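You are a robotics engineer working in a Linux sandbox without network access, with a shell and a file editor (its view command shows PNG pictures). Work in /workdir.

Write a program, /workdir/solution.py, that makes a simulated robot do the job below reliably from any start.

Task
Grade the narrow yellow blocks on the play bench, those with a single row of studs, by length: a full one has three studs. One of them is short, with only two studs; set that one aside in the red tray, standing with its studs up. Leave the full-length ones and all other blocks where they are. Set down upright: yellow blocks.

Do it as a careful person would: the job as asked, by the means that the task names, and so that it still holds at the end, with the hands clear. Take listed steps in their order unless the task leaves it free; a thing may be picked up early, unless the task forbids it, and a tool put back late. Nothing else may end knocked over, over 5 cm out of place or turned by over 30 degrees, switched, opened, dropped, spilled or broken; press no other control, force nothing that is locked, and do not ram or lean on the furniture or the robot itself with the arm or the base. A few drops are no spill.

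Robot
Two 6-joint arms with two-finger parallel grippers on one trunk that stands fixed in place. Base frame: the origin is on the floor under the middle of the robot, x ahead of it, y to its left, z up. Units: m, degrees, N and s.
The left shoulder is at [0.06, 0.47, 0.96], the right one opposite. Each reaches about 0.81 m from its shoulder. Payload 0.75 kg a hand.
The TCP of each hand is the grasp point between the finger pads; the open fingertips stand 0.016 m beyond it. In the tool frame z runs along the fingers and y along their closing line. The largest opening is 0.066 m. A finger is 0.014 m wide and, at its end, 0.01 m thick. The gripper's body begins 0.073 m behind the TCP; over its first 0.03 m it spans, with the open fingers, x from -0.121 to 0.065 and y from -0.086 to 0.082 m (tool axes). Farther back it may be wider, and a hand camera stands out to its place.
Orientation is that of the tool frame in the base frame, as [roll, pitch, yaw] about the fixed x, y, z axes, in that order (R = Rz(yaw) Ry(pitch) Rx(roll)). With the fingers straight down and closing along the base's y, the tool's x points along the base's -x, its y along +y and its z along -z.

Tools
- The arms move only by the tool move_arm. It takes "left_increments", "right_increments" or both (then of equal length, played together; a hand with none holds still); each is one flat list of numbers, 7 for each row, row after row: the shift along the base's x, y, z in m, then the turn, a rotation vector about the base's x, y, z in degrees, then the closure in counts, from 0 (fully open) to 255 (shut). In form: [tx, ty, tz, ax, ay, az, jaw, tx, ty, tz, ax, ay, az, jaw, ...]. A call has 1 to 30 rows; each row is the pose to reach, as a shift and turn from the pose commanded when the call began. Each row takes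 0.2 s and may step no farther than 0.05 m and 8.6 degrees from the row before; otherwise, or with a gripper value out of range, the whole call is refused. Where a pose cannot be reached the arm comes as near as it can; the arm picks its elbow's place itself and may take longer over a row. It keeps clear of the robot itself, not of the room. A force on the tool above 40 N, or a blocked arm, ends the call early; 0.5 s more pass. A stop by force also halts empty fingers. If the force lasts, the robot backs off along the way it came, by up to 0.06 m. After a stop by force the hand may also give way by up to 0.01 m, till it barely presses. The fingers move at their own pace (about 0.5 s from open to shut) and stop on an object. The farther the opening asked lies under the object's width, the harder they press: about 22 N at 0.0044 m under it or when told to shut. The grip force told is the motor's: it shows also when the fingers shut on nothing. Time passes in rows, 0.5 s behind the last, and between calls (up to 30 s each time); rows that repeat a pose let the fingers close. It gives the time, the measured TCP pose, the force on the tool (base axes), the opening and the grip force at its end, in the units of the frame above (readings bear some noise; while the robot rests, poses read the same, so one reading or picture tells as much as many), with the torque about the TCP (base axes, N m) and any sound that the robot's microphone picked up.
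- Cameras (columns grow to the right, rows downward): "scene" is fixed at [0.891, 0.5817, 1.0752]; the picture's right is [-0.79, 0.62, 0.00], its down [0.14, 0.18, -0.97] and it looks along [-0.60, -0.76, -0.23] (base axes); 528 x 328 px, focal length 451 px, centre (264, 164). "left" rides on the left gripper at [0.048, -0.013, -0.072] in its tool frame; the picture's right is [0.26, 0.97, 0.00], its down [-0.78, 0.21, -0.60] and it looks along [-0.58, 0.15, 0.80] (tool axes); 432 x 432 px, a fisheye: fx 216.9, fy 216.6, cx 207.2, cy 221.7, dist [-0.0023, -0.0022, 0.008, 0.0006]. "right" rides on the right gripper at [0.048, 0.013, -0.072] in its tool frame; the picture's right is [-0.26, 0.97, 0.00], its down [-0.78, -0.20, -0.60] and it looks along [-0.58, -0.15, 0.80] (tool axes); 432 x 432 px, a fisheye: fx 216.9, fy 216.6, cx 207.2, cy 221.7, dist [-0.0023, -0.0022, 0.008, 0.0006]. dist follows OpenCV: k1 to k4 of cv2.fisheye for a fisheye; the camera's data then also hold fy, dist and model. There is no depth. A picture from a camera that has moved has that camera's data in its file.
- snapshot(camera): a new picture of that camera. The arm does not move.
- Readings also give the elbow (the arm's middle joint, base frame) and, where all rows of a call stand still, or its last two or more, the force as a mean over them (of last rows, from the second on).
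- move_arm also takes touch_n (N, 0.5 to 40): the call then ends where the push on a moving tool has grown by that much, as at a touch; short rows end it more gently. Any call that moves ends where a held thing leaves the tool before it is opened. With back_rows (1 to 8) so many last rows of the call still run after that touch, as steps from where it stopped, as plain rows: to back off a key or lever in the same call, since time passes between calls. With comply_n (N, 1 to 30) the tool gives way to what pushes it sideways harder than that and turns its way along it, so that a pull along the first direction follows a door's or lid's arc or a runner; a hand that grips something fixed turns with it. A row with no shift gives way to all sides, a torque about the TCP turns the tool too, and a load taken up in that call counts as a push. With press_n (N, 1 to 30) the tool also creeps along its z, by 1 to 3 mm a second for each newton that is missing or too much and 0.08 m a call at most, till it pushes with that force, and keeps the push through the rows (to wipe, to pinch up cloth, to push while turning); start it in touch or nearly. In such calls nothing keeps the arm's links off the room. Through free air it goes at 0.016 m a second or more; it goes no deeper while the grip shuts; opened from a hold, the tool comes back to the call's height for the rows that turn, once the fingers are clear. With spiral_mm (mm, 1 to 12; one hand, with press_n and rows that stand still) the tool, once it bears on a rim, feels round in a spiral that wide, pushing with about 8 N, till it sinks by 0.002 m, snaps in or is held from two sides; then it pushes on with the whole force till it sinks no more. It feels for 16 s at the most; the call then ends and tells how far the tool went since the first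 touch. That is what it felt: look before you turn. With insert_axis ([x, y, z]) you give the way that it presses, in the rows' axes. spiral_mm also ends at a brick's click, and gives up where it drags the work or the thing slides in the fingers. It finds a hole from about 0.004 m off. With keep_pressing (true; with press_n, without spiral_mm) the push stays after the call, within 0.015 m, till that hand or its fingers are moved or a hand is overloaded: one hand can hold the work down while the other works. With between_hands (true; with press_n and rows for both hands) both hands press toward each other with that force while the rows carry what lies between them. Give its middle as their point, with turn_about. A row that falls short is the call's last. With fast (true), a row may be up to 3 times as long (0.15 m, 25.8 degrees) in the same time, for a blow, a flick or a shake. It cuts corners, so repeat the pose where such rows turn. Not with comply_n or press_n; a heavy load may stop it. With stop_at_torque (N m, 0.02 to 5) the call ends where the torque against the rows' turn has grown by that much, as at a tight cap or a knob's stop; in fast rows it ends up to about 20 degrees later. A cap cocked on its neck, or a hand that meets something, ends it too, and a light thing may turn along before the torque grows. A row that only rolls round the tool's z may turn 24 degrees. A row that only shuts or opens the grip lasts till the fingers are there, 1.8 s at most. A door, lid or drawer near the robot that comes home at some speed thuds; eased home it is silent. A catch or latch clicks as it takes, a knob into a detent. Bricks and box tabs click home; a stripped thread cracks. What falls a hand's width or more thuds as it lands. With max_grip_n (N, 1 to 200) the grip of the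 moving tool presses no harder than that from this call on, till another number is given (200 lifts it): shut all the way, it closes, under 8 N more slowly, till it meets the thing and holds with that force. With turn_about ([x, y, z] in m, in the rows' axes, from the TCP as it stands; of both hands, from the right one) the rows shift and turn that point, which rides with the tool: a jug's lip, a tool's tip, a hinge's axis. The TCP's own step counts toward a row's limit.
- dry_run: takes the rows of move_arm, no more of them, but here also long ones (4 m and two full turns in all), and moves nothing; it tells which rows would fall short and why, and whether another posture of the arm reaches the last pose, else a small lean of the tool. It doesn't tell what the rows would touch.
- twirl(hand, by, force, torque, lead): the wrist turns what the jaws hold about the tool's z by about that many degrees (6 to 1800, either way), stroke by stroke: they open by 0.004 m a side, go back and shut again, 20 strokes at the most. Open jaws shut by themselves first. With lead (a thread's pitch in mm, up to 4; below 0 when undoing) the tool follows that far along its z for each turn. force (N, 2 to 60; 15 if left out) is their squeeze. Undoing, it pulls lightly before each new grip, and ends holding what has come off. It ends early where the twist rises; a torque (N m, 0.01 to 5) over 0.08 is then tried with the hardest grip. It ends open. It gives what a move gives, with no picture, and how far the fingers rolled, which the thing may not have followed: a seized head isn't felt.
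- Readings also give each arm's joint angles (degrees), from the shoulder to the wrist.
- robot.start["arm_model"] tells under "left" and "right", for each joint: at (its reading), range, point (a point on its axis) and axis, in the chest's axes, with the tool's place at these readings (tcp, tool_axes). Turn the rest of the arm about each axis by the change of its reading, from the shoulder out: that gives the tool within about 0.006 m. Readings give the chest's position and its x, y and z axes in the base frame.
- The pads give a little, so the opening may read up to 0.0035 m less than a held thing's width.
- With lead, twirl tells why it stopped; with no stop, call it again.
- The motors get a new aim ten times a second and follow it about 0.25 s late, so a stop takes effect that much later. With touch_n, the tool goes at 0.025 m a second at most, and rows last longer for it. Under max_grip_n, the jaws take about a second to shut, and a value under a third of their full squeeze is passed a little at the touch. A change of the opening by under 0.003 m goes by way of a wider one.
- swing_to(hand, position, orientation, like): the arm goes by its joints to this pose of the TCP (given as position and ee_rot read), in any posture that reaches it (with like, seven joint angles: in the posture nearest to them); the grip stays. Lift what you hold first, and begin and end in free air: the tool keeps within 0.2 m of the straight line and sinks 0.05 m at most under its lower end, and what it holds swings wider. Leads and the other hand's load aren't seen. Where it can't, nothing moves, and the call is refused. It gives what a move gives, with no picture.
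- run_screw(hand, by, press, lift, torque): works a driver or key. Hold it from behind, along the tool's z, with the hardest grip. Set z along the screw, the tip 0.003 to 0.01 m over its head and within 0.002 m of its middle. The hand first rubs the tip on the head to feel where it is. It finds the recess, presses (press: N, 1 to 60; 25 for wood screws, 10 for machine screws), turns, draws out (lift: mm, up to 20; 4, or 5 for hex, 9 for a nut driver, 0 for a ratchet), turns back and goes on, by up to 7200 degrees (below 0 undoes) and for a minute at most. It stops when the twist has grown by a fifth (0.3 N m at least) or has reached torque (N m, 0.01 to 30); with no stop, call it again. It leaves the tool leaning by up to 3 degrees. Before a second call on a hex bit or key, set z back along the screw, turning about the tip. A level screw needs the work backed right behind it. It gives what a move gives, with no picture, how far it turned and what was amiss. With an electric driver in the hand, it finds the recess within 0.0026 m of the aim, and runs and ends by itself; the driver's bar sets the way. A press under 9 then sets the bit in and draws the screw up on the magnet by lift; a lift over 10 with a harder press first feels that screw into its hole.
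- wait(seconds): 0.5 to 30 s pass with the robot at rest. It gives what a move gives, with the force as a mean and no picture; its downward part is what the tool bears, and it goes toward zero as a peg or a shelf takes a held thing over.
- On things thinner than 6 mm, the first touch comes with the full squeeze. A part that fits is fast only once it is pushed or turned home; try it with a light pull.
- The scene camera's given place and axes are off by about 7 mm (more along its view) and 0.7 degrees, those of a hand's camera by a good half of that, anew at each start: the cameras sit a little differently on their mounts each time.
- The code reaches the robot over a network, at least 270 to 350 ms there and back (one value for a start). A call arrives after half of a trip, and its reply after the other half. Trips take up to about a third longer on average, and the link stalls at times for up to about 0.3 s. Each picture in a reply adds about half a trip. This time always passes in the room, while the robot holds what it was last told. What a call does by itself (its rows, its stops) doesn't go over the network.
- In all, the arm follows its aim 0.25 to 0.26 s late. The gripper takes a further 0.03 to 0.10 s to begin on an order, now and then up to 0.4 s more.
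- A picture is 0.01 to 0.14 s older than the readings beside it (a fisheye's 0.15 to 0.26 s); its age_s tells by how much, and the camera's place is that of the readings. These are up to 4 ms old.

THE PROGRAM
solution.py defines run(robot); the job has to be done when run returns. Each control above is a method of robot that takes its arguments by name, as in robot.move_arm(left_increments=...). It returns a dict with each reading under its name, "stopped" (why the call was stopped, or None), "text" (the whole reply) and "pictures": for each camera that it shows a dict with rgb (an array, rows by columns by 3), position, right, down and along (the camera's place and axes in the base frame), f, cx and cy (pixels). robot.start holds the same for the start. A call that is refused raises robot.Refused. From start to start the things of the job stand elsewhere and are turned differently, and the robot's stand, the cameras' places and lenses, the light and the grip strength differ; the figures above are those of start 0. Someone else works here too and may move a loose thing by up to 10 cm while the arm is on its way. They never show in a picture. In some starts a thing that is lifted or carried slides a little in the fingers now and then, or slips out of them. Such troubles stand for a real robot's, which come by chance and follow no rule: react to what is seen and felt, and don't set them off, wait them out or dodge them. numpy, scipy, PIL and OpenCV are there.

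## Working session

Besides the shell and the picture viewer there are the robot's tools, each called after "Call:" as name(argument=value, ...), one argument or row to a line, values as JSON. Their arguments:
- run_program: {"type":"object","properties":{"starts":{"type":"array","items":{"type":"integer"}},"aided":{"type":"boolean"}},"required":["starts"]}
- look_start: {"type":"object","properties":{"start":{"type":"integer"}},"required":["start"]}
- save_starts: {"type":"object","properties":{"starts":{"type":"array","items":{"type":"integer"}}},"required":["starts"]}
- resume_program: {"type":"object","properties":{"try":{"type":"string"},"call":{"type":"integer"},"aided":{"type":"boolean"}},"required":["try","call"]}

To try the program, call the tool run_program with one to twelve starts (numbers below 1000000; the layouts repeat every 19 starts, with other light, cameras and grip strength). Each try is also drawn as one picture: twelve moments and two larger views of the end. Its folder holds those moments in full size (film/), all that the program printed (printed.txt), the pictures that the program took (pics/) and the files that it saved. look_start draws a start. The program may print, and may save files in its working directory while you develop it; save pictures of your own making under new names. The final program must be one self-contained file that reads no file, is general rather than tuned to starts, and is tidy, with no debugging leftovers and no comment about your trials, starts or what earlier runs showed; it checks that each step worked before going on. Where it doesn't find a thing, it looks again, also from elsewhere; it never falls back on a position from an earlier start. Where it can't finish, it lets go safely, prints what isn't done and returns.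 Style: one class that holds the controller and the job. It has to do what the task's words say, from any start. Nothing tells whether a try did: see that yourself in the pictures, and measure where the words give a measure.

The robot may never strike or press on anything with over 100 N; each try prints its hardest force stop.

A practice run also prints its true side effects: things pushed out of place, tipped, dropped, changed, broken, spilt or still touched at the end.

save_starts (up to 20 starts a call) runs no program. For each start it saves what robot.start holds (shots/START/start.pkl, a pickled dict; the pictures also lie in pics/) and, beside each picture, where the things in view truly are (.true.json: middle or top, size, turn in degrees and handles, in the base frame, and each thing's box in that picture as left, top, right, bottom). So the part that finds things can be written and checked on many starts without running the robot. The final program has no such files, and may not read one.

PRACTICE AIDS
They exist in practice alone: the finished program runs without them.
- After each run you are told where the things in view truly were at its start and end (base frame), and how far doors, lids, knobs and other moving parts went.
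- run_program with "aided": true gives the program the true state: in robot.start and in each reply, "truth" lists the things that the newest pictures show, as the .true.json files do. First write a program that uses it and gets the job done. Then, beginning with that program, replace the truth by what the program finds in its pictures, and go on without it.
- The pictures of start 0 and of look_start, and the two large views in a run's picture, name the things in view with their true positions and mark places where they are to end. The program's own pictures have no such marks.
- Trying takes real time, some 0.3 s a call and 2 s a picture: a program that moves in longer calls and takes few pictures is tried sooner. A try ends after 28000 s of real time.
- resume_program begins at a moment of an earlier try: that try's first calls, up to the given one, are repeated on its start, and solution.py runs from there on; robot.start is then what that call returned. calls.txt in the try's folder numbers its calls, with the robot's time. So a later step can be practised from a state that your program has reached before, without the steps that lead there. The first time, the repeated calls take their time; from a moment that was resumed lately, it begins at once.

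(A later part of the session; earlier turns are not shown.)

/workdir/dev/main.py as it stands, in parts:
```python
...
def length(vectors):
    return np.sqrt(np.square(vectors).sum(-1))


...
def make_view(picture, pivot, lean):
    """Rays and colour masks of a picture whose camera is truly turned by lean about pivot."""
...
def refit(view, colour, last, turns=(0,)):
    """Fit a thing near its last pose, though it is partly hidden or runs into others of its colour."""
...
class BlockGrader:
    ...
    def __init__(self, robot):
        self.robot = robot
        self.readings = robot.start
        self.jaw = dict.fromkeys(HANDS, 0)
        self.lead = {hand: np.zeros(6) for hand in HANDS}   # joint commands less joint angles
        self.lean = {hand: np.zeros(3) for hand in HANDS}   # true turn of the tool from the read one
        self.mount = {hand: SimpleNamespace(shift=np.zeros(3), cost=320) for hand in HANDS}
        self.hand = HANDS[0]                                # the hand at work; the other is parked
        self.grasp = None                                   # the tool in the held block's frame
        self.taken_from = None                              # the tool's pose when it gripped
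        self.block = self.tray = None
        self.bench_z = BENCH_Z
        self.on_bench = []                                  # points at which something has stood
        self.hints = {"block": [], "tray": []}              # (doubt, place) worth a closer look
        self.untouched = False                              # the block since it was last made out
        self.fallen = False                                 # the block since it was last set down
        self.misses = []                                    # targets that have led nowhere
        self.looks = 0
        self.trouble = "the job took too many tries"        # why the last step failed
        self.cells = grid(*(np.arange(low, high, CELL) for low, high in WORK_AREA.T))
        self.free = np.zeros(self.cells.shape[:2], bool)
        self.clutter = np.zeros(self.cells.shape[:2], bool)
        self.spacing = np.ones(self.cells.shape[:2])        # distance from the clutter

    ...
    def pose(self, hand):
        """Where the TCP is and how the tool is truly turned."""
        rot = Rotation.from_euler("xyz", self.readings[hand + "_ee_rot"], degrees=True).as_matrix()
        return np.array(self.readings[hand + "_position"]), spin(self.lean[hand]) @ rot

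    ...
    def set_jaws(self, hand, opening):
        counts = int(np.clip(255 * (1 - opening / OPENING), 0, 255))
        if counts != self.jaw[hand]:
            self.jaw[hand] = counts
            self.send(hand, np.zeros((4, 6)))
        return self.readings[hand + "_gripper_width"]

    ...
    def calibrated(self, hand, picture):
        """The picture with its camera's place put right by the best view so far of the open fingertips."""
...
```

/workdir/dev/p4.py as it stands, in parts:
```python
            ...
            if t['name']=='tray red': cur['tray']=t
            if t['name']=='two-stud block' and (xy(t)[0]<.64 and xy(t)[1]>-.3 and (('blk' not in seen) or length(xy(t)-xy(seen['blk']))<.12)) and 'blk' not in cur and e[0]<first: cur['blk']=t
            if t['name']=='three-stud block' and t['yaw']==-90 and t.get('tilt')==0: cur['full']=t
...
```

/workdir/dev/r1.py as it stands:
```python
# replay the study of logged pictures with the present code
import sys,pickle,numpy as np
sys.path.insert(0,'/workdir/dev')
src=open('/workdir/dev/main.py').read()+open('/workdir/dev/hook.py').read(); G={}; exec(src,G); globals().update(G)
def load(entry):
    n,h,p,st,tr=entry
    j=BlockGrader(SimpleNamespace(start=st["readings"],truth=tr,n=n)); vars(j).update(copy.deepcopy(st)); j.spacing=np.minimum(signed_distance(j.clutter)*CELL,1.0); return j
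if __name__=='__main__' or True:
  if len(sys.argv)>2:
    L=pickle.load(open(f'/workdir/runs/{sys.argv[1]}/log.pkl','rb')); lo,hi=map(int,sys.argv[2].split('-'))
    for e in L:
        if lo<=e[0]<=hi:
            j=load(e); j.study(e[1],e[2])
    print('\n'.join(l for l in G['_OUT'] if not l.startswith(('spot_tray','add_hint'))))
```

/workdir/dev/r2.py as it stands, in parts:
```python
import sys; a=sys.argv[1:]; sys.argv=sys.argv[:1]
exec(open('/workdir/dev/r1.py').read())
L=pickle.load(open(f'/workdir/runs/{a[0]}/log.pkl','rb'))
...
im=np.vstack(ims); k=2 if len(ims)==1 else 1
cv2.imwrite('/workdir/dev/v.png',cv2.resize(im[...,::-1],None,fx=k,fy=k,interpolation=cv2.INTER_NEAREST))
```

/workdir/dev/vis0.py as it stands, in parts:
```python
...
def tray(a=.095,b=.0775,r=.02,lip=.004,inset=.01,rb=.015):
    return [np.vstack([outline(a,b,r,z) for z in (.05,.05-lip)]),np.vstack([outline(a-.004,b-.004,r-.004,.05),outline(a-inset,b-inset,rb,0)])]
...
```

```bash
cd /workdir; cp dev/main.py solution.py; grep -v '^study\|add_hint' runs/019_start1023/trace.txt | cut -c1-190 | sed -n 1,260p
```

```text
spot_tray upright [385 152 771] yaw 140 c81 o0.96 f0.98 b0.87 s92 lean[0.1 0.4] ERR[-1 6] -2 tilt None 
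spot_block none (7.6s)
spot_tray upright [384 145 769] yaw 141 c15 o0.99 f1.00 b0.94 s111 lean[-1.0 -0.8] ERR[-2 -1] -1 tilt None 
spot_block none (4.1s)
   #1 mv l rows 11 t=19.8 [279 450 1065] cmd [-39 291 23] F [10.0 -2.4 3.4] w 0.0660  
   #2 mv r rows 8 t=22.3 [443 -139 904] cmd [128 13 -117] F [-17.3 -14.3 -2.3] w 0.0662  
spot_block upright [433 -111 760] yaw 122 c11 o0.97 f1.00 b0.99 s59 lean[0.6 1.5] ERR[1 -3] 4 tilt 0 (2.7s)
search == True (3.7s)
choose_grasp hand=right needs=block cost=2.7[0 0 27] [433 -111 787] tilt 30 roll 0 yaw 122 gap 25 (2.4s)
   #4 mv r rows 16 t=33.1 [459 -155 874] cmd [11 -16 -34] F [5.4 3.1 5.4] w 0.0662  
spot_block upright [425 -108 755] yaw 122 c15 o0.97 f1.00 b1.00 s64 lean[1.0 1.0] ERR[-7 -0] 4 tilt 0 (2.5s)
choose_grasp hand=right needs=block cost=2.0[0 0 27] [425 -108 782] tilt 30 roll 0 yaw 122 gap 25 (2.7s)
   #6 mv r rows 8 t=43.0 [425 -110 839] cmd [-35 47 -37] F [4.8 1.7 5.3] w 0.0662  
spot_block upright [428 -107 756] yaw 122 c18 o0.98 f0.99 b1.00 s99 lean[0.3 1.0] ERR[-4 1] 4 tilt 0 (3.0s)
choose_grasp hand=right needs=block cost=2.1[0 0 27] [428 -107 783] tilt 30 roll 0 yaw 122 gap 25 (2.7s)
   #8 mv r rows 4 t=52.6 [423 -110 835] cmd [0 0 0] F [2.5 1.1 2.5] w 0.0662  
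   #9 mv r rows 3 t=54.1 [429 -107 829] cmd [8 6 -4] F [-15.8 -11.9 3.3] w 0.0662  
   #10 mv r rows 2 t=55.4 [428 -106 822] cmd [-1 -0 -8] F [-14.2 -11.2 3.0] w 0.0662  
   #11 mv r rows 3 t=56.9 [428 -106 814] cmd [-4 -2 -11] F [4.7 2.9 5.1] w 0.0662  
   #12 mv r rows 2 t=58.2 [427 -107 806] cmd [-0 -1 -8] F [-1.2 -0.6 4.5] w 0.0662  
   #13 mv r rows 2 t=59.5 [427 -106 798] cmd [4 2 -6] F [-6.5 -4.2 4.8] w 0.0662  
   #14 mv r rows 2 t=60.8 [428 -106 789] cmd [2 1 -7] F [-16.3 -10.4 5.1] w 0.0662  
   #15 mv r rows 2 t=62.3 [428 -106 784] cmd [-2 -2 -8] F [-7.3 -4.2 3.5] w 0.0662  
reach_round == True 
   #16 mv r rows 4 t=64.2 [428 -106 783] cmd [0 0 0] F [-9.5 -5.0 5.3] w 0.0323  
grip == True 
   #17 mv r rows 7 t=66.6 [428 -106 877] cmd [3 3 117] F [-3.1 -2.4 -8.7] w 0.0323  
choose_stand hand=right rest=upright needs=tray cost=1.6 [385 131 800] tilt 32 roll 0 yaw 60 gap 18 (1.7s)
   #18 mv r rows 13 t=71.8 [351 66 920] cmd [-81 173 26] F [-8.9 -19.3 -1.0] w 0.0323  
   #20 mv r rows 5 t=77.1 [334 53 908] cmd [-16 -15 -15] F [-14.5 -28.2 -4.5] w 0.0322  
   #22 mv r rows 2 t=79.8 [357 40 906] cmd [25 -14 -2] F [-14.2 -22.7 -4.3] w 0.0322  
   #24 mv r rows 4 t=82.8 [291 75 907] cmd [-70 35 1] F [-7.8 -19.1 -1.6] w 0.0322  
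   #26 mv r rows 12 t=87.3 [525 -112 906] cmd [239 -188 -3] F [-23.6 -17.9 -4.2] w 0.0322  
   #28 mv r rows 9 t=92.8 [381 24 904] cmd [-148 140 0] F [-15.7 -26.0 -2.9] w 0.0322  
   #30 mv r rows 3 t=96.3 [336 53 907] cmd [-45 27 2] F [-13.7 -26.6 -4.2] w 0.0322  
   #32 mv r rows 3 t=99.0 [292 72 906] cmd [-44 19 5] F [0.7 -0.5 -0.9] w 0.0322  
   #34 mv r rows 3 t=101.8 [323 57 905] cmd [34 -15 4] F [-10.4 -18.6 -6.6] w 0.0322  
   #36 mv r rows 4 t=104.9 [382 25 908] cmd [60 -33 -3] F [-14.0 -20.8 -6.0] w 0.0322  
   #38 mv r rows 3 t=108.5 [419 -1 907] cmd [35 -28 -1] F [10.9 15.5 4.6] w 0.0322  
   #40 mv r rows 7 t=112.7 [420 -150 904] cmd [1 -149 3] F [16.2 15.3 -0.2] w 0.0322  
   #42 mv r rows 10 t=116.8 [419 -399 913] cmd [-0 -250 0] F [16.4 4.6 -1.0] w 0.0322  
   #44 mv r rows 18 t=122.6 [300 66 900] cmd [-122 470 -18] F [-12.0 -27.1 -4.6] w 0.0320  
   #46 mv r rows 14 t=127.5 [565 -167 904] cmd [270 -237 6] F [-26.9 -16.7 -4.4] w 0.0320  
   #48 mv r rows 7 t=131.1 [468 -44 907] cmd [-100 126 1] F [-17.4 -19.6 -3.7] w 0.0320  
spot_tray upright [379 144 770] yaw 145 c69 o0.96 f0.97 b0.33 s120 lean[1.7 0.2] ERR[-7 -2] 3 tilt None 
search == True (15.9s)
choose_stand hand=right rest=upright needs=tray cost=2.2 [370 144 800] tilt 33 roll 0 yaw 60 gap 17 (1.6s)
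   #50 mv r rows 8 t=137.6 [333 76 909] cmd [-137 119 24] F [11.8 23.0 -1.0] w 0.0321  
   #52 mv r rows 6 t=142.1 [333 53 913] cmd [3 -24 -17] F [-15.6 -28.1 -5.1] w 0.0321  
   #54 mv r rows 4 t=145.1 [280 78 905] cmd [-55 25 -7] F [-12.1 -31.3 -4.5] w 0.0321  
   #56 mv r rows 6 t=148.4 [375 27 899] cmd [99 -52 1] F [-11.6 -18.8 -6.1] w 0.0321  
   #58 mv r rows 3 t=151.2 [338 51 907] cmd [-40 26 14] F [-3.9 -8.4 -5.7] w 0.0321  
   #60 mv r rows 4 t=154.3 [386 20 905] cmd [51 -32 1] F [-8.2 -12.0 -8.0] w 0.0321  
spot_tray upright [384 149 762] yaw 147 c72 o0.94 f0.96 b0.37 s142 lean[1.1 -1.5] ERR[-2 3] 5 tilt None 
search == True (4.5s)
choose_stand hand=right rest=upright needs=tray cost=2.8 [401 119 800] tilt 32 roll 1 yaw 45 gap 15 
   #62 mv r rows 6 t=159.8 [352 65 919] cmd [-39 44 17] F [10.9 23.2 -1.7] w 0.0321  
spot_tray upright [375 150 766] yaw 144 c71 o0.95 f0.97 b0.74 s158 lean[1.8 3.0] ERR[-11 4] 2 tilt None (1.5s)
choose_stand hand=right rest=upright needs=tray cost=7.1 [353 154 797] tilt 34 roll 0 yaw 60 gap 15 (1.5s)
   #64 mv r rows 4 t=165.6 [314 85 913] cmd [-38 20 -6] F [9.4 22.8 -1.2] w 0.0321  
   #66 mv r rows 6 t=169.5 [325 57 912] cmd [15 -29 -20] F [-15.0 -27.7 -5.5] w 0.0321  
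   #68 mv r rows 4 t=172.4 [384 23 906] cmd [59 -34 -6] F [-13.3 -18.9 -1.0] w 0.0321  
spot_tray upright [384 149 762] yaw 148 c81 o0.93 f0.95 b0.37 s142 lean[0.9 -1.5] ERR[-2 3] 6 tilt None 
search == True (2.6s)
choose_stand hand=right rest=upright needs=None cost=3.9 [420 -10 783] tilt 30 roll 0 yaw 105 gap 25 (1.6s)
   #70 mv r rows 11 t=179.4 [438 -76 901] cmd [53 -101 11] F [19.5 15.4 -1.0] w 0.0315  
choose_stand hand=right rest=upright needs=None cost=3.7 [420 -10 783] tilt 30 roll 0 yaw 105 gap 25 (1.7s)
   #72 mv r rows 11 t=185.5 [420 -13 867] cmd [-18 68 -51] F [-15.5 -17.1 1.0] w 0.0315  
   #73 mv r rows 2 t=186.8 [420 -10 862] cmd [-1 2 -4] F [-18.2 -16.5 -0.2] w 0.0315  
choose_stand hand=right rest=upright needs=None cost=3.7 [420 -10 783] tilt 30 roll 0 yaw 105 gap 25 (1.6s)
   #75 mv r rows 7 t=192.0 [421 -7 822] cmd [-3 -2 -58] F [0.8 -2.2 13.5] w 0.0315  
move FAILED to [420 -10 809] 
lower == False 
   #76 mv r rows 6 t=194.1 [419 -10 863] cmd [5 4 83] F [-2.5 -3.3 -9.0] w 0.0315  
   #77 mv r rows 3 t=195.6 [422 -6 884] cmd [1 3 21] F [-2.5 -2.7 -8.5] w 0.0315  
choose_stand hand=right rest=upright needs=None cost=3.7 [420 -10 783] tilt 30 roll 0 yaw 105 gap 25 (1.7s)
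   #78 mv r rows 4 t=199.5 [438 -76 909] cmd [14 -75 15] F [16.6 13.1 -3.1] w 0.0270  
choose_stand hand=right rest=upright needs=None cost=3.7 [420 -10 783] tilt 30 roll 0 yaw 105 gap 25 (1.5s)
   #80 mv r rows 11 t=205.1 [420 -12 866] cmd [-16 68 -58] F [-15.3 -16.4 0.8] w 0.0270  
   #81 mv r rows 2 t=206.4 [420 -9 865] cmd [-1 3 -3] F [-11.1 -10.8 1.7] w 0.0270  
choose_stand hand=right rest=upright needs=None cost=3.7 [420 -10 783] tilt 30 roll 0 yaw 105 gap 25 (1.7s)
   #83 mv r rows 8 t=212.1 [419 -6 832] cmd [-2 -5 -61] F [-13.3 -13.9 21.7] w 0.0270  
move FAILED to [420 -10 809] 
lower == False 
   #84 mv r rows 5 t=214.0 [417 -12 851] cmd [4 4 73] F [-3.1 -2.3 -8.7] w 0.0270  
   #85 mv r rows 3 t=215.6 [420 -5 885] cmd [2 5 34] F [-2.9 -1.2 -7.9] w 0.0270  
choose_stand hand=right rest=upright needs=None cost=3.7 [420 -10 783] tilt 30 roll 0 yaw 105 gap 25 (1.7s)
   #86 mv r rows 4 t=218.9 [438 -77 908] cmd [16 -76 14] F [14.8 12.0 -4.1] w 0.0270  
choose_stand hand=right rest=upright needs=None cost=3.7 [420 -10 783] tilt 30 roll 0 yaw 105 gap 25 
   #88 mv r rows 11 t=224.6 [421 -12 867] cmd [-17 69 -57] F [-16.6 -16.1 1.3] w 0.0270  
   #89 mv r rows 2 t=225.9 [421 -10 863] cmd [-2 2 -4] F [-17.2 -17.4 -0.7] w 0.0270  
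choose_stand hand=right rest=upright needs=None cost=3.7 [420 -10 783] tilt 30 roll 0 yaw 105 gap 25 
   #91 mv r rows 7 t=230.8 [422 -5 832] cmd [-4 -3 -58] F [2.8 -1.4 20.4] w 0.0270  
move FAILED to [420 -10 809] 
lower == False 
   #92 mv r rows 5 t=232.7 [418 -10 853] cmd [4 4 73] F [-2.3 -2.0 -9.5] w 0.0270  
   #93 mv r rows 3 t=234.2 [422 -4 884] cmd [4 4 32] F [0.5 1.7 -7.5] w 0.0270  
   #94 mv r rows 5 t=236.2 [428 -105 883] cmd [3 -105 -12] F [18.0 14.1 -4.4] w 0.0270  
   #95 mv r rows 10 t=239.1 [428 -105 832] cmd [-3 -2 -89] F [1.3 -2.6 24.1] w 0.0270  
move FAILED to [428 -107 809] 
lower == False 
   #96 mv r rows 4 t=241.0 [427 -109 814] cmd [0 0 0] F [5.4 2.5 4.3] w 0.0657  
   #97 mv r rows 5 t=242.9 [428 -108 868] cmd [6 3 78] F [-2.3 -2.6 -8.7] w 0.0657  
   #98 mv r rows 15 t=246.8 [431 -104 915] cmd [-0 3 38] F [-7.9 -10.7 -7.6] w 0.0657  
spot_block on its side [534 -138 763] yaw 123 c23 o0.96 f0.99 b0.82 s57 lean[0.2 -0.3] ERR[4 3] 3 tilt 90 (2.0s)
search == True (2.8s)
choose_grasp hand=right needs=block cost=15.0[-16 6 29] [525 -125 785] tilt -29 roll -4 yaw 125 gap 22 (13.1s)
   #100 mv r rows 16 t=267.2 [491 -89 867] cmd [61 16 -57] F [-19.2 -24.8 0.1] w 0.0657  
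spot_tray upright [382 158 766] yaw 145 c34 o0.97 f0.99 b0.59 s98 lean[2.4 -1.4] ERR[-5 4] 5 tilt None 
spot_block on its side [536 -129 760] yaw 121 c29 o0.96 f1.00 b1.00 s78 lean[6.1 -1.2] ERR[6 12] 1 tilt 90 (2.2s)
choose_grasp hand=right needs=block cost=20.3[-16 6 29] [528 -115 783] tilt -21 roll -7 yaw 124 gap 16 (14.0s)
   #102 mv r rows 7 t=287.4 [526 -112 839] cmd [35 -29 -34] F [4.5 5.4 5.0] w 0.0657  
spot_block on its side [533 -136 764] yaw 123 c22 o0.97 f1.00 b0.92 s102 lean[0.1 -0.3] ERR[3 5] 3 tilt 90 (2.3s)
choose_grasp hand=right needs=block cost=19.5[-16 6 29] [524 -122 786] tilt -22 roll -5 yaw 125 gap 17 (14.7s)
   #104 mv r rows 3 t=307.8 [523 -125 834] cmd [-1 -10 13] F [4.3 5.8 -2.4] w 0.0657  
   #105 mv r rows 3 t=309.2 [524 -123 840] cmd [3 7 18] F [-0.4 -0.1 -7.0] w 0.0657  
spot_block on its side [532 -136 764] yaw 122 c24 o0.98 f1.00 b0.98 s100 lean[0.9 0.7] ERR[2 5] 2 tilt 90 (2.5s)
choose_grasp hand=right needs=block cost=129.5[16 6 29] [541 -150 786] tilt 0 roll -1 yaw 122 gap -2 (14.8s)
   #107 mv r rows 4 t=330.2 [526 -122 884] cmd [-2 -2 43] F [3.5 3.1 -6.9] w 0.0657  
   #108 mv r rows 5 t=332.1 [538 -150 886] cmd [13 -30 1] F [13.8 10.7 -4.4] w 0.0657  
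spot_block on its side [531 -138 762] yaw 122 c19 o0.96 f1.00 b0.99 s75 lean[0.0 -0.2] ERR[1 3] 2 tilt 90 (2.0s)
choose_grasp hand=right needs=block cost=59.4[-16 6 29] [522 -124 785] tilt -7 roll -2 yaw 123 gap 24 (9.7s)
   #110 mv r rows 3 t=346.7 [513 -118 887] cmd [-27 33 -19] F [5.7 4.7 2.4] w 0.0657  
spot_block on its side [532 -135 762] yaw 122 c18 o0.97 f1.00 b1.00 s76 lean[0.5 0.6] ERR[2 6] 2 tilt 90 
choose_grasp hand=right needs=block cost=23.4[-16 6 29] [523 -121 784] tilt -7 roll -3 yaw 122 gap 24 (8.6s)
   #112 mv r rows 6 t=360.0 [524 -118 846] cmd [13 -2 -44] F [-20.1 -16.2 -0.1] w 0.0657  
   #113 mv r rows 2 t=361.3 [522 -123 838] cmd [-2 -3 -7] F [-23.2 -18.9 -0.8] w 0.0657  
spot_block on its side [531 -137 760] yaw 122 c18 o0.98 f1.00 b0.93 s102 lean[0.1 1.5] ERR[1 4] 2 tilt 90 (1.9s)
choose_grasp hand=right needs=block cost=24.0[-16 6 29] [522 -123 783] tilt -7 roll -2 yaw 122 gap 24 (9.5s)
   #115 mv r rows 2 t=375.5 [525 -122 833] cmd [0 1 -8] F [4.4 3.4 4.9] w 0.0657  
   #116 mv r rows 3 t=377.0 [521 -124 822] cmd [-6 -3 -12] F [4.9 4.0 4.7] w 0.0657  
   #117 mv r rows 2 t=378.2 [520 -124 813] cmd [3 3 -5] F [-23.2 -20.0 0.2] w 0.0657  
   #118 mv r rows 2 t=379.5 [522 -122 806] cmd [3 0 -7] F [-22.7 -19.6 1.6] w 0.0657  
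   #119 mv r rows 2 t=380.8 [523 -122 800] cmd [0 -1 -8] F [-11.1 -8.5 3.6] w 0.0657  
   #120 mv r rows 2 t=382.1 [521 -123 791] cmd [-2 -0 -8] F [-17.6 -15.1 2.7] w 0.0657  
   #121 mv r rows 2 t=383.4 [524 -121 786] cmd [1 -1 -8] F [6.6 7.5 4.5] w 0.0657  
   #122 mv r rows 2 t=384.6 [519 -127 779] cmd [-5 -3 -5] F [-15.2 -13.5 1.7] w 0.0657  
reach_round == True 
   #123 mv r rows 4 t=386.5 [519 -127 778] cmd [0 0 0] F [-5.0 -3.9 4.0] w 0.0576  
grip == True 
   #124 mv r rows 8 t=389.5 [521 -124 877] cmd [3 5 125] F [6.2 4.7 -6.2] w 0.0559  
choose_stand hand=right rest=on its side needs=None cost=16.2 [448 -98 783] tilt -7 roll 0 yaw 135 gap 25 (7.1s)
   #125 mv r rows 5 t=398.4 [438 -87 924] cmd [-89 36 40] F [14.0 14.6 -2.2] w 0.0559  
spot_tray upright [380 157 768] yaw 144 c57 o0.95 f0.99 b0.66 s95 lean[-0.9 0.1] ERR[-7 3] 4 tilt None 
choose_stand hand=right rest=on its side needs=None cost=17.0 [448 -98 783] tilt -7 roll 0 yaw 135 gap 25 (9.6s)
   #127 mv r rows 9 t=413.0 [446 -96 871] cmd [11 -14 -77] F [3.2 4.6 5.7] w 0.0559  
   #128 mv r rows 2 t=414.3 [448 -99 862] cmd [4 -0 -4] F [-18.9 -18.2 -0.4] w 0.0559  
spot_tray upright [379 153 769] yaw 143 c61 o0.95 f0.99 b0.57 s97 lean[-0.7 -0.7] ERR[-8 -1] 3 tilt None 
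choose_stand hand=right rest=on its side needs=None cost=17.4 [448 -98 783] tilt -7 roll 0 yaw 135 gap 25 (8.6s)
   #130 mv r rows 7 t=426.8 [446 -95 818] cmd [-2 -2 -57] F [1.0 5.4 12.7] w 0.0559  
   #131 mv r rows 3 t=428.3 [448 -100 801] cmd [4 -0 -6] F [-17.1 -16.8 3.4] w 0.0544  
   #132 mv r rows 4 t=430.0 [449 -101 802] cmd [3 6 24] F [-1.2 -0.1 -8.1] w 0.0544  
move FAILED to [448 -98 809] 
lower == False 
   #133 mv r rows 6 t=432.1 [451 -101 881] cmd [-1 -1 81] F [-2.8 -3.6 -9.0] w 0.0544  
choose_stand hand=right rest=on its side needs=None cost=17.4 [428 -58 783] tilt -7 roll 0 yaw 135 gap 25 (9.2s)
   #134 mv r rows 4 t=443.0 [418 -44 927] cmd [-37 54 25] F [-17.1 -26.5 -5.2] w 0.0544  
spot_tray upright [380 155 766] yaw 143 c35 o0.97 f1.00 b0.54 s106 lean[-1.6 0.5] ERR[-7 1] 3 tilt None 
choose_stand hand=right rest=on its side needs=None cost=17.4 [428 -58 783] tilt -7 roll 0 yaw 135 gap 25 (9.8s)
   #136 mv r rows 9 t=457.5 [426 -58 864] cmd [10 -17 -68] F [-2.7 -3.1 3.4] w 0.0546  
spot_tray upright [384 157 767] yaw 145 c74 o0.95 f0.98 b0.53 s111 lean[-0.5 -1.9] ERR[-3 3] 5 tilt None 
choose_stand hand=right rest=on its side needs=None cost=16.2 [428 -58 783] tilt -7 roll 0 yaw 135 gap 25 (9.3s)
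   #138 mv r rows 7 t=470.7 [428 -60 810] cmd [2 -1 -55] F [3.7 5.4 5.4] w 0.0546  
   #139 mv r rows 2 t=472.0 [428 -60 806] cmd [-0 -0 -4] F [4.8 5.5 5.8] w 0.0546  
   #140 mv r rows 2 t=473.4 [428 -60 802] cmd [-0 -0 -4] F [3.3 6.1 5.3] w 0.0546  
   #141 mv r rows 2 t=474.7 [428 -60 800] cmd [-0 -0 -4] F [-1.5 -1.3 6.3] w 0.0545  
   #142 mv r rows 2 t=476.6 [429 -59 798] cmd [-0 -0 -4] F [4.0 6.8 9.3] w 0.0536  
   #143 mv r rows 2 t=477.9 [429 -59 797] cmd [-0 -0 -4] F [2.9 6.6 13.9] w 0.0536  
   #144 mv r rows 2 t=479.1 [430 -59 797] cmd [-0 -0 -4] F [2.0 5.1 18.2] w 0.0536  
   #145 mv r rows 1 t=480.2 [430 -59 798] cmd [0 0 7] F [-5.6 -5.8 9.5] w 0.0536  
lower == True 
   #146 mv r rows 4 t=482.1 [428 -61 792] cmd [0 0 0] F [4.7 6.8 5.2] w 0.0660  
   #147 mv r rows 7 t=484.5 [429 -60 871] cmd [3 6 106] F [-3.4 -2.8 -10.0] w 0.0660  
   #148 mv r rows 16 t=488.6 [431 -57 920] cmd [0 -0 40] F [-1.1 -0.2 -2.6] w 0.0660  
spot_tray upright [388 152 770] yaw 144 c25 o0.94 f0.99 b0.45 s115 lean[-0.3 -2.8] ERR[1 -2] 4 tilt None 
spot_block on its side [454 -69 760] yaw 138 c11 o0.97 f1.00 b1.00 s63 lean[1.0 -2.1] ERR[8 8] 2 tilt 90 
search == True 
choose_grasp hand=right needs=block cost=13.6[-16 6 29] [442 -58 783] tilt -30 roll -0 yaw 138 gap 17 (7.8s)
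   #150 mv r rows 18 t=502.8 [404 -29 871] cmd [-30 28 -64] F [-7.7 -15.3 2.4] w 0.0660  
spot_tray upright [389 161 770] yaw 143 c100 o0.94 f1.00 b0.43 s133 lean[-0.9 -2.0] ERR[2 7] 3 tilt None 
spot_block on its side [450 -67 762] yaw 137 c32 o0.96 f0.99 b1.00 s77 lean[0.5 0.2] ERR[4 10] 1 tilt 90 
choose_grasp hand=right needs=block cost=13.7[-16 6 29] [438 -56 785] tilt -30 roll -1 yaw 137 gap 17 (8.1s)
   #152 mv r rows 7 t=516.2 [437 -53 841] cmd [36 -26 -30] F [-10.0 -13.6 2.4] w 0.0660  
   #153 mv r rows 2 t=517.5 [439 -56 840] cmd [1 -2 0] F [-13.9 -22.5 1.2] w 0.0660  
spot_tray upright [388 163 768] yaw 140 c109 o0.94 f0.99 b0.26 s117 lean[-1.1 0.1] ERR[1 9] 0 tilt None 
spot_block on its side [449 -71 765] yaw 139 c24 o0.97 f1.00 b0.98 s97 lean[-1.5 0.1] ERR[3 6] 3 tilt 90 
choose_grasp hand=right needs=block cost=48.3[16 6 29] [462 -82 787] tilt -7 roll -0 yaw -41 gap 3 (7.7s)
   #155 mv r rows 5 t=529.8 [440 -56 875] cmd [1 4 60] F [-3.0 -5.1 -9.5] w 0.0660  
   #156 mv r rows 30 t=536.6 [469 -88 905] cmd [29 -37 6] F [-25.8 -22.5 -5.7] w 0.0660  
   #157 mv r rows 2 t=537.9 [471 -88 906] cmd [1 -1 0] F [6.1 6.5 4.3] w 0.0660  
   #158 mv r rows 3 t=539.4 [469 -92 863] cmd [-0 -3 -36] F [15.9 14.8 3.0] w 0.0660  
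   #159 mv r rows 3 t=541.1 [470 -92 886] cmd [3 3 38] F [5.7 4.6 -5.3] w 0.0660  
   #160 mv r rows 2 t=542.4 [473 -90 887] cmd [-1 1 -3] F [26.9 22.9 0.9] w 0.0660  
spot_block on its side [445 -73 759] yaw 138 c21 o0.97 f1.00 b1.00 s74 lean[1.1 0.2] ERR[-1 4] 2 tilt 90 
choose_grasp hand=right needs=block cost=18.6[16 6 29] [458 -84 782] tilt -7 roll -0 yaw -42 gap 25 (7.6s)
   #162 mv r rows 8 t=554.8 [458 -86 845] cmd [-17 4 -66] F [5.4 3.0 5.5] w 0.0660  
   #163 mv r rows 3 t=556.3 [457 -84 835] cmd [1 4 -4] F [-22.3 -21.1 -0.8] w 0.0660  
spot_block on its side [445 -76 758] yaw 139 c24 o0.98 f1.00 b0.99 s101 lean[-0.3 0.2] ERR[-1 1] 3 tilt 90 
choose_grasp hand=right needs=block cost=18.9[16 6 29] [457 -86 781] tilt -7 roll -0 yaw -41 gap 25 (7.3s)
   #165 mv r rows 3 t=567.3 [456 -84 829] cmd [-1 -5 -12] F [2.4 3.4 5.4] w 0.0660  
   #166 mv r rows 2 t=568.6 [457 -87 821] cmd [1 -3 -8] F [5.3 5.8 5.0] w 0.0660  
   #167 mv r rows 2 t=569.9 [456 -88 810] cmd [0 1 -8] F [-9.1 -8.9 3.8] w 0.0660  
   #168 mv r rows 2 t=571.2 [458 -86 800] cmd [0 2 -8] F [9.1 8.7 3.0] w 0.0660  
   #169 mv r rows 2 t=572.5 [459 -85 796] cmd [2 3 -4] F [-21.5 -19.5 1.7] w 0.0660  
   #170 mv r rows 3 t=574.0 [456 -87 787] cmd [-5 -4 -12] F [6.6 5.5 4.5] w 0.0660  
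   #171 mv r rows 3 t=575.5 [459 -86 781] cmd [5 3 -3] F [-21.1 -19.2 2.7] w 0.0660  
reach_round == True 
   #172 mv r rows 4 t=577.9 [460 -86 781] cmd [0 0 0] F [-1.9 -2.0 4.4] w 0.0568  
grip == True 
   #173 mv r rows 7 t=580.1 [460 -86 873] cmd [2 2 117] F [-3.0 -3.5 -9.3] w 0.0568  
choose_stand hand=right rest=on its side needs=None cost=15.9 [472 -122 781] tilt -7 roll -0 yaw -45 gap 20 (7.1s)
   #174 mv r rows 4 t=588.9 [485 -133 921] cmd [22 -51 42] F [16.8 12.8 -1.7] w 0.0568  
choose_stand hand=right rest=on its side needs=None cost=15.9 [472 -122 781] tilt -7 roll -0 yaw -45 gap 20 (6.6s)
   #176 mv r rows 9 t=599.1 [472 -124 867] cmd [-15 11 -76] F [7.3 4.0 5.7] w 0.0568  
   #177 mv r rows 3 t=600.5 [471 -121 861] cmd [2 3 -2] F [-21.2 -16.7 -2.0] w 0.0568  
choose_stand hand=right rest=on its side needs=None cost=15.9 [472 -122 781] tilt -7 roll -0 yaw -45 gap 20 (6.9s)
   #179 mv r rows 7 t=610.8 [470 -121 809] cmd [-1 -3 -58] F [4.8 4.7 5.4] w 0.0568  
   #180 mv r rows 2 t=612.2 [470 -121 804] cmd [-0 -0 -4] F [4.4 4.9 5.1] w 0.0568  
   #181 mv r rows 2 t=613.4 [470 -121 800] cmd [-0 -0 -4] F [5.3 4.1 5.7] w 0.0568  
   #182 mv r rows 2 t=614.7 [470 -121 796] cmd [-0 -0 -4] F [4.9 3.3 4.3] w 0.0568  
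   #183 mv r rows 2 t=616.0 [470 -122 792] cmd [-0 -0 -4] F [2.6 1.8 4.9] w 0.0568  
   #184 mv r rows 2 t=617.3 [470 -121 788] cmd [-0 -0 -4] F [4.5 4.4 4.3] w 0.0568  
   #185 mv r rows 2 t=618.6 [470 -122 784] cmd [-0 -0 -4] F [4.9 5.2 4.0] w 0.0568  
   #186 mv r rows 2 t=620.0 [470 -122 781] cmd [-0 -0 -4] F [0.2 1.2 7.3] w 0.0568  
   #187 mv r rows 2 t=621.3 [471 -122 781] cmd [-0 -0 -4] F [2.8 2.4 12.4] w 0.0568  
   #188 mv r rows 2 t=622.5 [472 -121 781] cmd [-0 -0 -4] F [8.3 6.8 16.0] w 0.0568  
   #189 mv r rows 2 t=623.8 [472 -120 781] cmd [-0 -0 -4] F [6.3 5.5 19.0] w 0.0568  
   #190 mv r rows 1 t=624.9 [472 -120 781] cmd [0 0 9] F [7.5 7.0 10.2] w 0.0568  
lower == True 
   #191 mv r rows 4 t=626.8 [470 -122 776] cmd [0 0 0] F [-3.1 -3.5 4.2] w 0.0657  
   #192 mv r rows 8 t=629.3 [472 -121 868] cmd [6 4 119] F [-1.4 -2.8 -8.4] w 0.0657  
   #193 mv r rows 16 t=633.4 [475 -119 916] cmd [-0 1 40] F [-1.2 -1.6 -5.8] w 0.0657  
spot_block on its side [464 -106 762] yaw 133 c9 o0.97 f1.00 b1.00 s66 lean[0.1 -1.0] ERR[4 3] 2 tilt 90 
search == True 
choose_grasp hand=right needs=block cost=13.7[-16 6 29] [453 -93 784] tilt 45 roll -0 yaw -47 gap 17 (7.9s)
   #195 mv r rows 18 t=647.8 [404 -42 877] cmd [-71 77 -56] F [-9.6 -23.4 1.8] w 0.0657  
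unmoved_block used 
spot_block on its side [462 -102 765] yaw 132 c62 o0.89 f1.00 b0.96 s66 lean[-1.6 0.4] ERR[2 7] 1 tilt 90 (4.5s)
choose_grasp hand=right needs=block cost=13.6[-16 6 29] [451 -90 787] tilt 45 roll 0 yaw -48 gap 17 (7.2s)
   #197 mv r rows 9 t=663.5 [448 -90 841] cmd [46 -51 -39] F [-1.6 -1.3 3.8] w 0.0657  
unmoved_block used 
spot_block on its side [461 -105 765] yaw 133 c49 o0.96 f1.00 b0.87 s108 lean[-2.6 -0.0] ERR[1 4] 2 tilt 90 (5.7s)
choose_grasp hand=right needs=block cost=13.9[-16 6 29] [450 -93 788] tilt 45 roll -0 yaw -47 gap 17 (7.3s)
   #199 mv r rows 3 t=678.9 [448 -94 826] cmd [3 0 8] F [15.3 28.3 -6.7] w 0.0657  
   #200 mv r rows 4 t=680.6 [450 -93 821] cmd [-1 -3 -23] F [2.5 6.7 2.2] w 0.0657  
   #201 mv r rows 3 t=682.2 [450 -92 817] cmd [-1 4 -5] F [-15.1 -25.7 4.4] w 0.0657  
   #202 mv r rows 2 t=683.4 [450 -92 809] cmd [-1 -1 -8] F [-15.0 -26.5 5.5] w 0.0657  
   #203 mv r rows 3 t=684.9 [449 -93 801] cmd [-1 -2 -11] F [3.0 6.9 3.0] w 0.0657  
   #204 mv r rows 3 t=686.4 [449 -92 794] cmd [2 2 -5] F [-14.8 -23.5 5.6] w 0.0657  
   #205 mv r rows 2 t=687.6 [450 -92 788] cmd [2 -0 -6] F [-4.8 -7.3 3.0] w 0.0657  
reach_round == True 
   #206 mv r rows 4 t=689.5 [451 -92 788] cmd [0 0 0] F [-0.4 1.5 2.9] w 0.0568  
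grip == True 
   #207 mv r rows 7 t=691.8 [451 -91 880] cmd [1 2 117] F [3.6 4.3 -7.1] w 0.0568  
choose_stand hand=right rest=on end needs=None cost=10.1 [420 -36 815] tilt -45 roll 0 yaw -90 gap 19 (6.3s)
   #208 mv r rows 19 t=702.8 [419 -134 921] cmd [-33 -46 28] F [14.7 10.2 -2.3] w 0.0568  
choose_stand hand=right rest=on end needs=None cost=9.8 [420 -36 815] tilt -45 roll 0 yaw -90 gap 19 (6.5s)
   #210 mv r rows 13 t=714.4 [421 -40 893] cmd [2 100 -37] F [-13.0 -12.1 1.8] w 0.0568  
   #211 mv r rows 2 t=715.6 [420 -35 895] cmd [-2 4 1] F [-14.3 -13.3 0.2] w 0.0568  
spot_tray upright [367 157 770] yaw 143 c54 o0.97 f0.99 b0.62 s119 lean[0.7 0.4] ERR[-20 3] 3 tilt None 
```

```bash
cd /workdir; export OMP_NUM_THREADS=1; cat dev/r2.py; cat > dev/h1.py <<'E'
import sys,pickle,numpy as np,cv2
sys.path.insert(0,'/workdir/dev')
from main import *
log=pickle.load(open('runs/%s/log.pkl'%sys.argv[1],'rb'))
want=[int(x) for x in sys.argv[2].split(',')]
ims=[]
for n,hand,pic,st,truth in log:
    if n in want:
        im=np.ascontiguousarray(pic['rgb'][:,:,::-1]).copy()
        cv2.putText(im,'%d w=%.4f'%(n,st['readings'][hand+'_gripper_width']),(5,20),0,.6,(255,255,255),2)
        ims.append(im)
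        for t in truth or []:
            if t['name']=='two-stud block': print(n,t.get('centre'),t.get('yaw'),t.get('tilt'),st['readings'][hand+'_position'])
while len(ims)%3: ims.append(np.zeros_like(ims[0]))
cv2.imwrite('dev/v.png',np.vstack([np.hstack(ims[i:i+3]) for i in range(0,len(ims),3)]))
E
python dev/h1.py 019_start1023 19,43,45,69,71,74,79,82,90
```

```text
import sys; a=sys.argv[1:]; sys.argv=sys.argv[:1]
exec(open('/workdir/dev/r1.py').read())
L=pickle.load(open(f'/workdir/runs/{a[0]}/log.pkl','rb'))
ims=[]
for n in map(int,a[1].split(',')):
  for e in L:
    if e[0]==n:
        j=load(e); pic=j.calibrated(e[1],e[2]); v=make_view(pic,j.pose(e[1])[0],j.lean[e[1]])
        print(n,'behind',j.behind_tray(v),'untouched',j.untouched)
        m=np.zeros_like(pic['rgb']); m[v.mask['hidden']]=(60,60,60); m[v.mask['red']]=(200,0,0); m[v.mask['orange']]=(255,128,0); m[v.mask['yellow']]=(255,255,0); m[v.mask['cool']]=(0,0,255)
        if j.block:
            s=silhouette(v,'short',j.block.pos,j.block.rot); m[s&~~(~cv2.erode(s.astype(np.uint8),np.ones((3,3))).astype(bool))]=(0,255,0)
        ims.append(np.hstack([pic['rgb'],m]))
        G['_OUT'].clear(); j.study(e[1],e[2]); print('\n'.join(G['_OUT']))
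im=np.vstack(ims); k=2 if len(ims)==1 else 1
cv2.imwrite('/workdir/dev/v.png',cv2.resize(im[...,::-1],None,fx=k,fy=k,interpolation=cv2.INTER_NEAREST))
19 [0.352, 0.062, 0.917] -123.0 2 [0.3511, 0.0657, 0.9203]
43 [0.415, -0.399, 0.91] -171.0 30 [0.4194, -0.3988, 0.9134]
43 [0.643, -0.395, 0.776] -92.0 90 [0.4194, -0.3988, 0.9134]
43 [0.747, -0.265, 0.789] -90.0 0 [0.4194, -0.3988, 0.9134]
43 [0.746, -0.629, 0.776] -47.0 90 [0.4194, -0.3988, 0.9134]
45 [0.298, 0.063, 0.892] -116.0 24 [0.2995, 0.0665, 0.8995]
69 [0.381, 0.018, 0.888] -125.0 22 [0.3839, 0.023, 0.906]
71 [0.438, -0.072, 0.88] -78.0 3 [0.4381, -0.0764, 0.9013]
71 [0.747, -0.265, 0.789] -90.0 0 [0.4381, -0.0764, 0.9013]
74 [0.422, -0.006, 0.841] -78.0 1 [0.4201, -0.0104, 0.8625]
74 [0.747, -0.265, 0.789] -90.0 0 [0.4201, -0.0104, 0.8625]
79 [0.437, -0.062, 0.884] -77.0 54 [0.4378, -0.076, 0.9086]
79 [0.747, -0.265, 0.789] -90.0 0 [0.4378, -0.076, 0.9086]
82 [0.42, 0.004, 0.835] -78.0 53 [0.4201, -0.0093, 0.865]
82 [0.747, -0.265, 0.789] -90.0 0 [0.4201, -0.0093, 0.865]
90 [0.42, 0.003, 0.834] -79.0 51 [0.4206, -0.0098, 0.8631]
90 [0.747, -0.265, 0.789] -90.0 0 [0.4206, -0.0098, 0.8631]
```

View /workdir/dev/v.png

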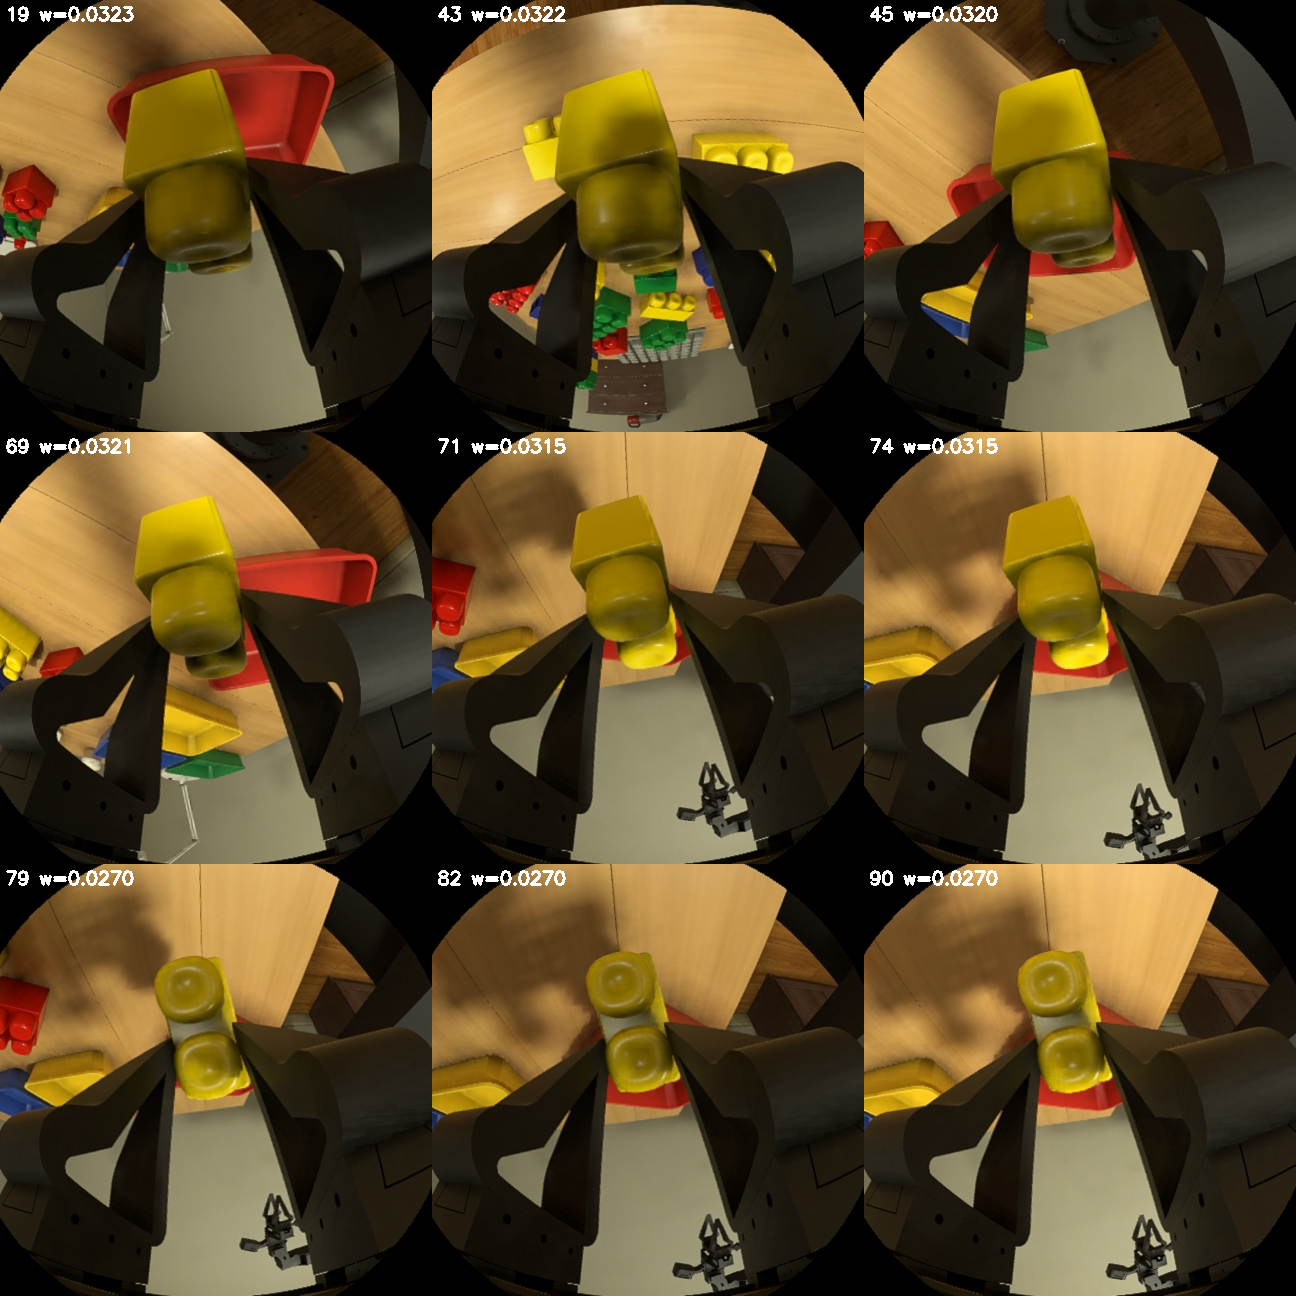

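```bash
cd /workdir; export OMP_NUM_THREADS=1; cat dev/r1.py; cat > dev/h2.py <<'E'
import sys; a=sys.argv[1:]; sys.argv=sys.argv[:1]
exec(open('/workdir/dev/r1.py').read())
import glob
rows=[]
for run in sorted(glob.glob('/workdir/runs/%s/log.pkl'%a[0])):
  L=pickle.load(open(run,'rb'))
  for e in L:
    if e[3]['grasp'] is None: continue
    j=load(e); pic=j.calibrated(e[1],e[2]); v=make_view(pic,j.pose(e[1])[0],j.lean[e[1]])
    if length((j.pose(e[1])[0]-j.tray.place)[:2])>0.15: continue
    f=refit(v,'red',j.tray)
    t=[t for t in e[4] or [] if t['name']=='tray red']
    s='none' if not f else 'c%.0f f%.2f b%.2f s%.0f o%.2f shift %s'%(f.cost,f.filled,f.backed,f.size,f.overlap,G['_mm'](f.place-j.tray.place))
    if t and f: s+=' olderr %s newerr %s'%(G['_mm'](j.tray.place[:2]-t[0]['top'][:2] if 'top' in t[0] else j.tray.place[:2]-t[0]['centre'][:2]),G['_mm'](f.place[:2]-(t[0].get('top') or t[0]['centre'])[:2]))
    ok=f and f.filled>0.95 and f.backed>0.25 and f.size>90
    print(run.split('/')[-2],e[0],'OK ' if ok else 'BAD',s)
E
python dev/h2.py '019_start1023'
```

```text
# replay the study of logged pictures with the present code
import sys,pickle,numpy as np
sys.path.insert(0,'/workdir/dev')
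src=open('/workdir/dev/main.py').read()+open('/workdir/dev/hook.py').read(); G={}; exec(src,G); globals().update(G)
def load(entry):
    n,h,p,st,tr=entry
    j=BlockGrader(SimpleNamespace(start=st["readings"],truth=tr,n=n)); vars(j).update(copy.deepcopy(st)); j.spacing=np.minimum(signed_distance(j.clutter)*CELL,1.0); return j
if __name__=='__main__' or True:
  if len(sys.argv)>2:
    L=pickle.load(open(f'/workdir/runs/{sys.argv[1]}/log.pkl','rb')); lo,hi=map(int,sys.argv[2].split('-'))
    for e in L:
        if lo<=e[0]<=hi:
            j=load(e); j.study(e[1],e[2])
    print('\n'.join(l for l in G['_OUT'] if not l.startswith(('spot_tray','add_hint'))))
019_start1023 19 BAD c123 f0.92 b0.63 s154 o0.90 shift [-10 2 -5] olderr [-2 -1] newerr [-12 1]
019_start1023 21 BAD c35 f0.76 b0.36 s146 o0.75 shift [-2 2 -5] olderr [-2 -1] newerr [-5 1]
019_start1023 23 BAD c27 f0.89 b0.29 s144 o0.88 shift [-2 6 -7] olderr [-2 -1] newerr [-5 5]
019_start1023 25 BAD c124 f0.64 b0.42 s140 o0.62 shift [3 0 -7] olderr [-2 -1] newerr [1 -0]
019_start1023 29 BAD c62 f0.93 b0.32 s141 o0.92 shift [-6 10 -7] olderr [-2 -1] newerr [-8 9]
019_start1023 31 BAD c29 f0.76 b0.33 s145 o0.74 shift [-2 8 -4] olderr [-2 -1] newerr [-5 7]
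019_start1023 33 BAD c132 f0.63 b0.43 s140 o0.62 shift [3 -0 -8] olderr [-2 -1] newerr [1 -1]
019_start1023 35 BAD c56 f0.72 b0.41 s146 o0.71 shift [-2 1 -4] olderr [-2 -1] newerr [-4 1]
019_start1023 37 BAD c67 f0.93 b0.32 s140 o0.92 shift [-6 9 -7] olderr [-2 -1] newerr [-8 8]
019_start1023 45 BAD c108 f0.70 b0.47 s144 o0.68 shift [-0 2 -6] olderr [-2 -1] newerr [-2 2]
019_start1023 51 BAD c105 f0.93 b0.73 s157 o0.91 shift [-8 4 -7] olderr [-2 -1] newerr [-10 3]
019_start1023 53 BAD c51 f0.91 b0.52 s144 o0.90 shift [-2 1 -5] olderr [-2 -1] newerr [-4 0]
019_start1023 55 BAD c110 f0.83 b0.54 s138 o0.82 shift [-0 4 -7] olderr [-2 -1] newerr [-2 4]
019_start1023 57 BAD c71 f0.95 b0.42 s148 o0.93 shift [4 -0 -3] olderr [-2 -1] newerr [2 -1]
019_start1023 59 BAD c52 f0.91 b0.52 s148 o0.90 shift [-2 1 -5] olderr [-2 -1] newerr [-4 -0]
019_start1023 61 OK  c72 f0.96 b0.37 s142 o0.94 shift [-0 4 -7] olderr [-2 -1] newerr [-2 3]
019_start1023 63 OK  c71 f0.97 b0.74 s158 o0.95 shift [-9 5 -3] olderr [-2 -1] newerr [-11 4]
019_start1023 65 BAD c78 f0.94 b0.76 s152 o0.93 shift [0 2 -3] olderr [-11 4] newerr [-11 6]
019_start1023 67 BAD c54 f0.90 b0.52 s144 o0.89 shift [7 -3 -1] olderr [-11 4] newerr [-4 1]
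019_start1023 69 OK  c81 f0.95 b0.37 s142 o0.93 shift [9 -1 -4] olderr [-11 4] newerr [-2 3]
019_start1023 249 OK  c10 f1.00 b0.54 s186 o0.99 shift [-0 -3 1] olderr [3 3] newerr [3 0]
019_start1023 251 OK  c25 f0.98 b0.58 s215 o0.96 shift [1 1 -1] olderr [3 0] newerr [4 1]
```

```bash
cd /workdir; export OMP_NUM_THREADS=1; python dev/r2.py 019_start1023 19,21,45 | cut -c1-150
```

```text
19 behind False untouched False
study #19 right lean [0.8 1.4] bench 0.756 mount [-9 -2 0] 103 
21 behind False untouched False
study #21 right lean [0.8 1.4] bench 0.756 mount [-9 -2 0] 103 
45 behind False untouched False
study #45 right lean [0.8 1.4] bench 0.756 mount [-9 -2 0] 103 
```

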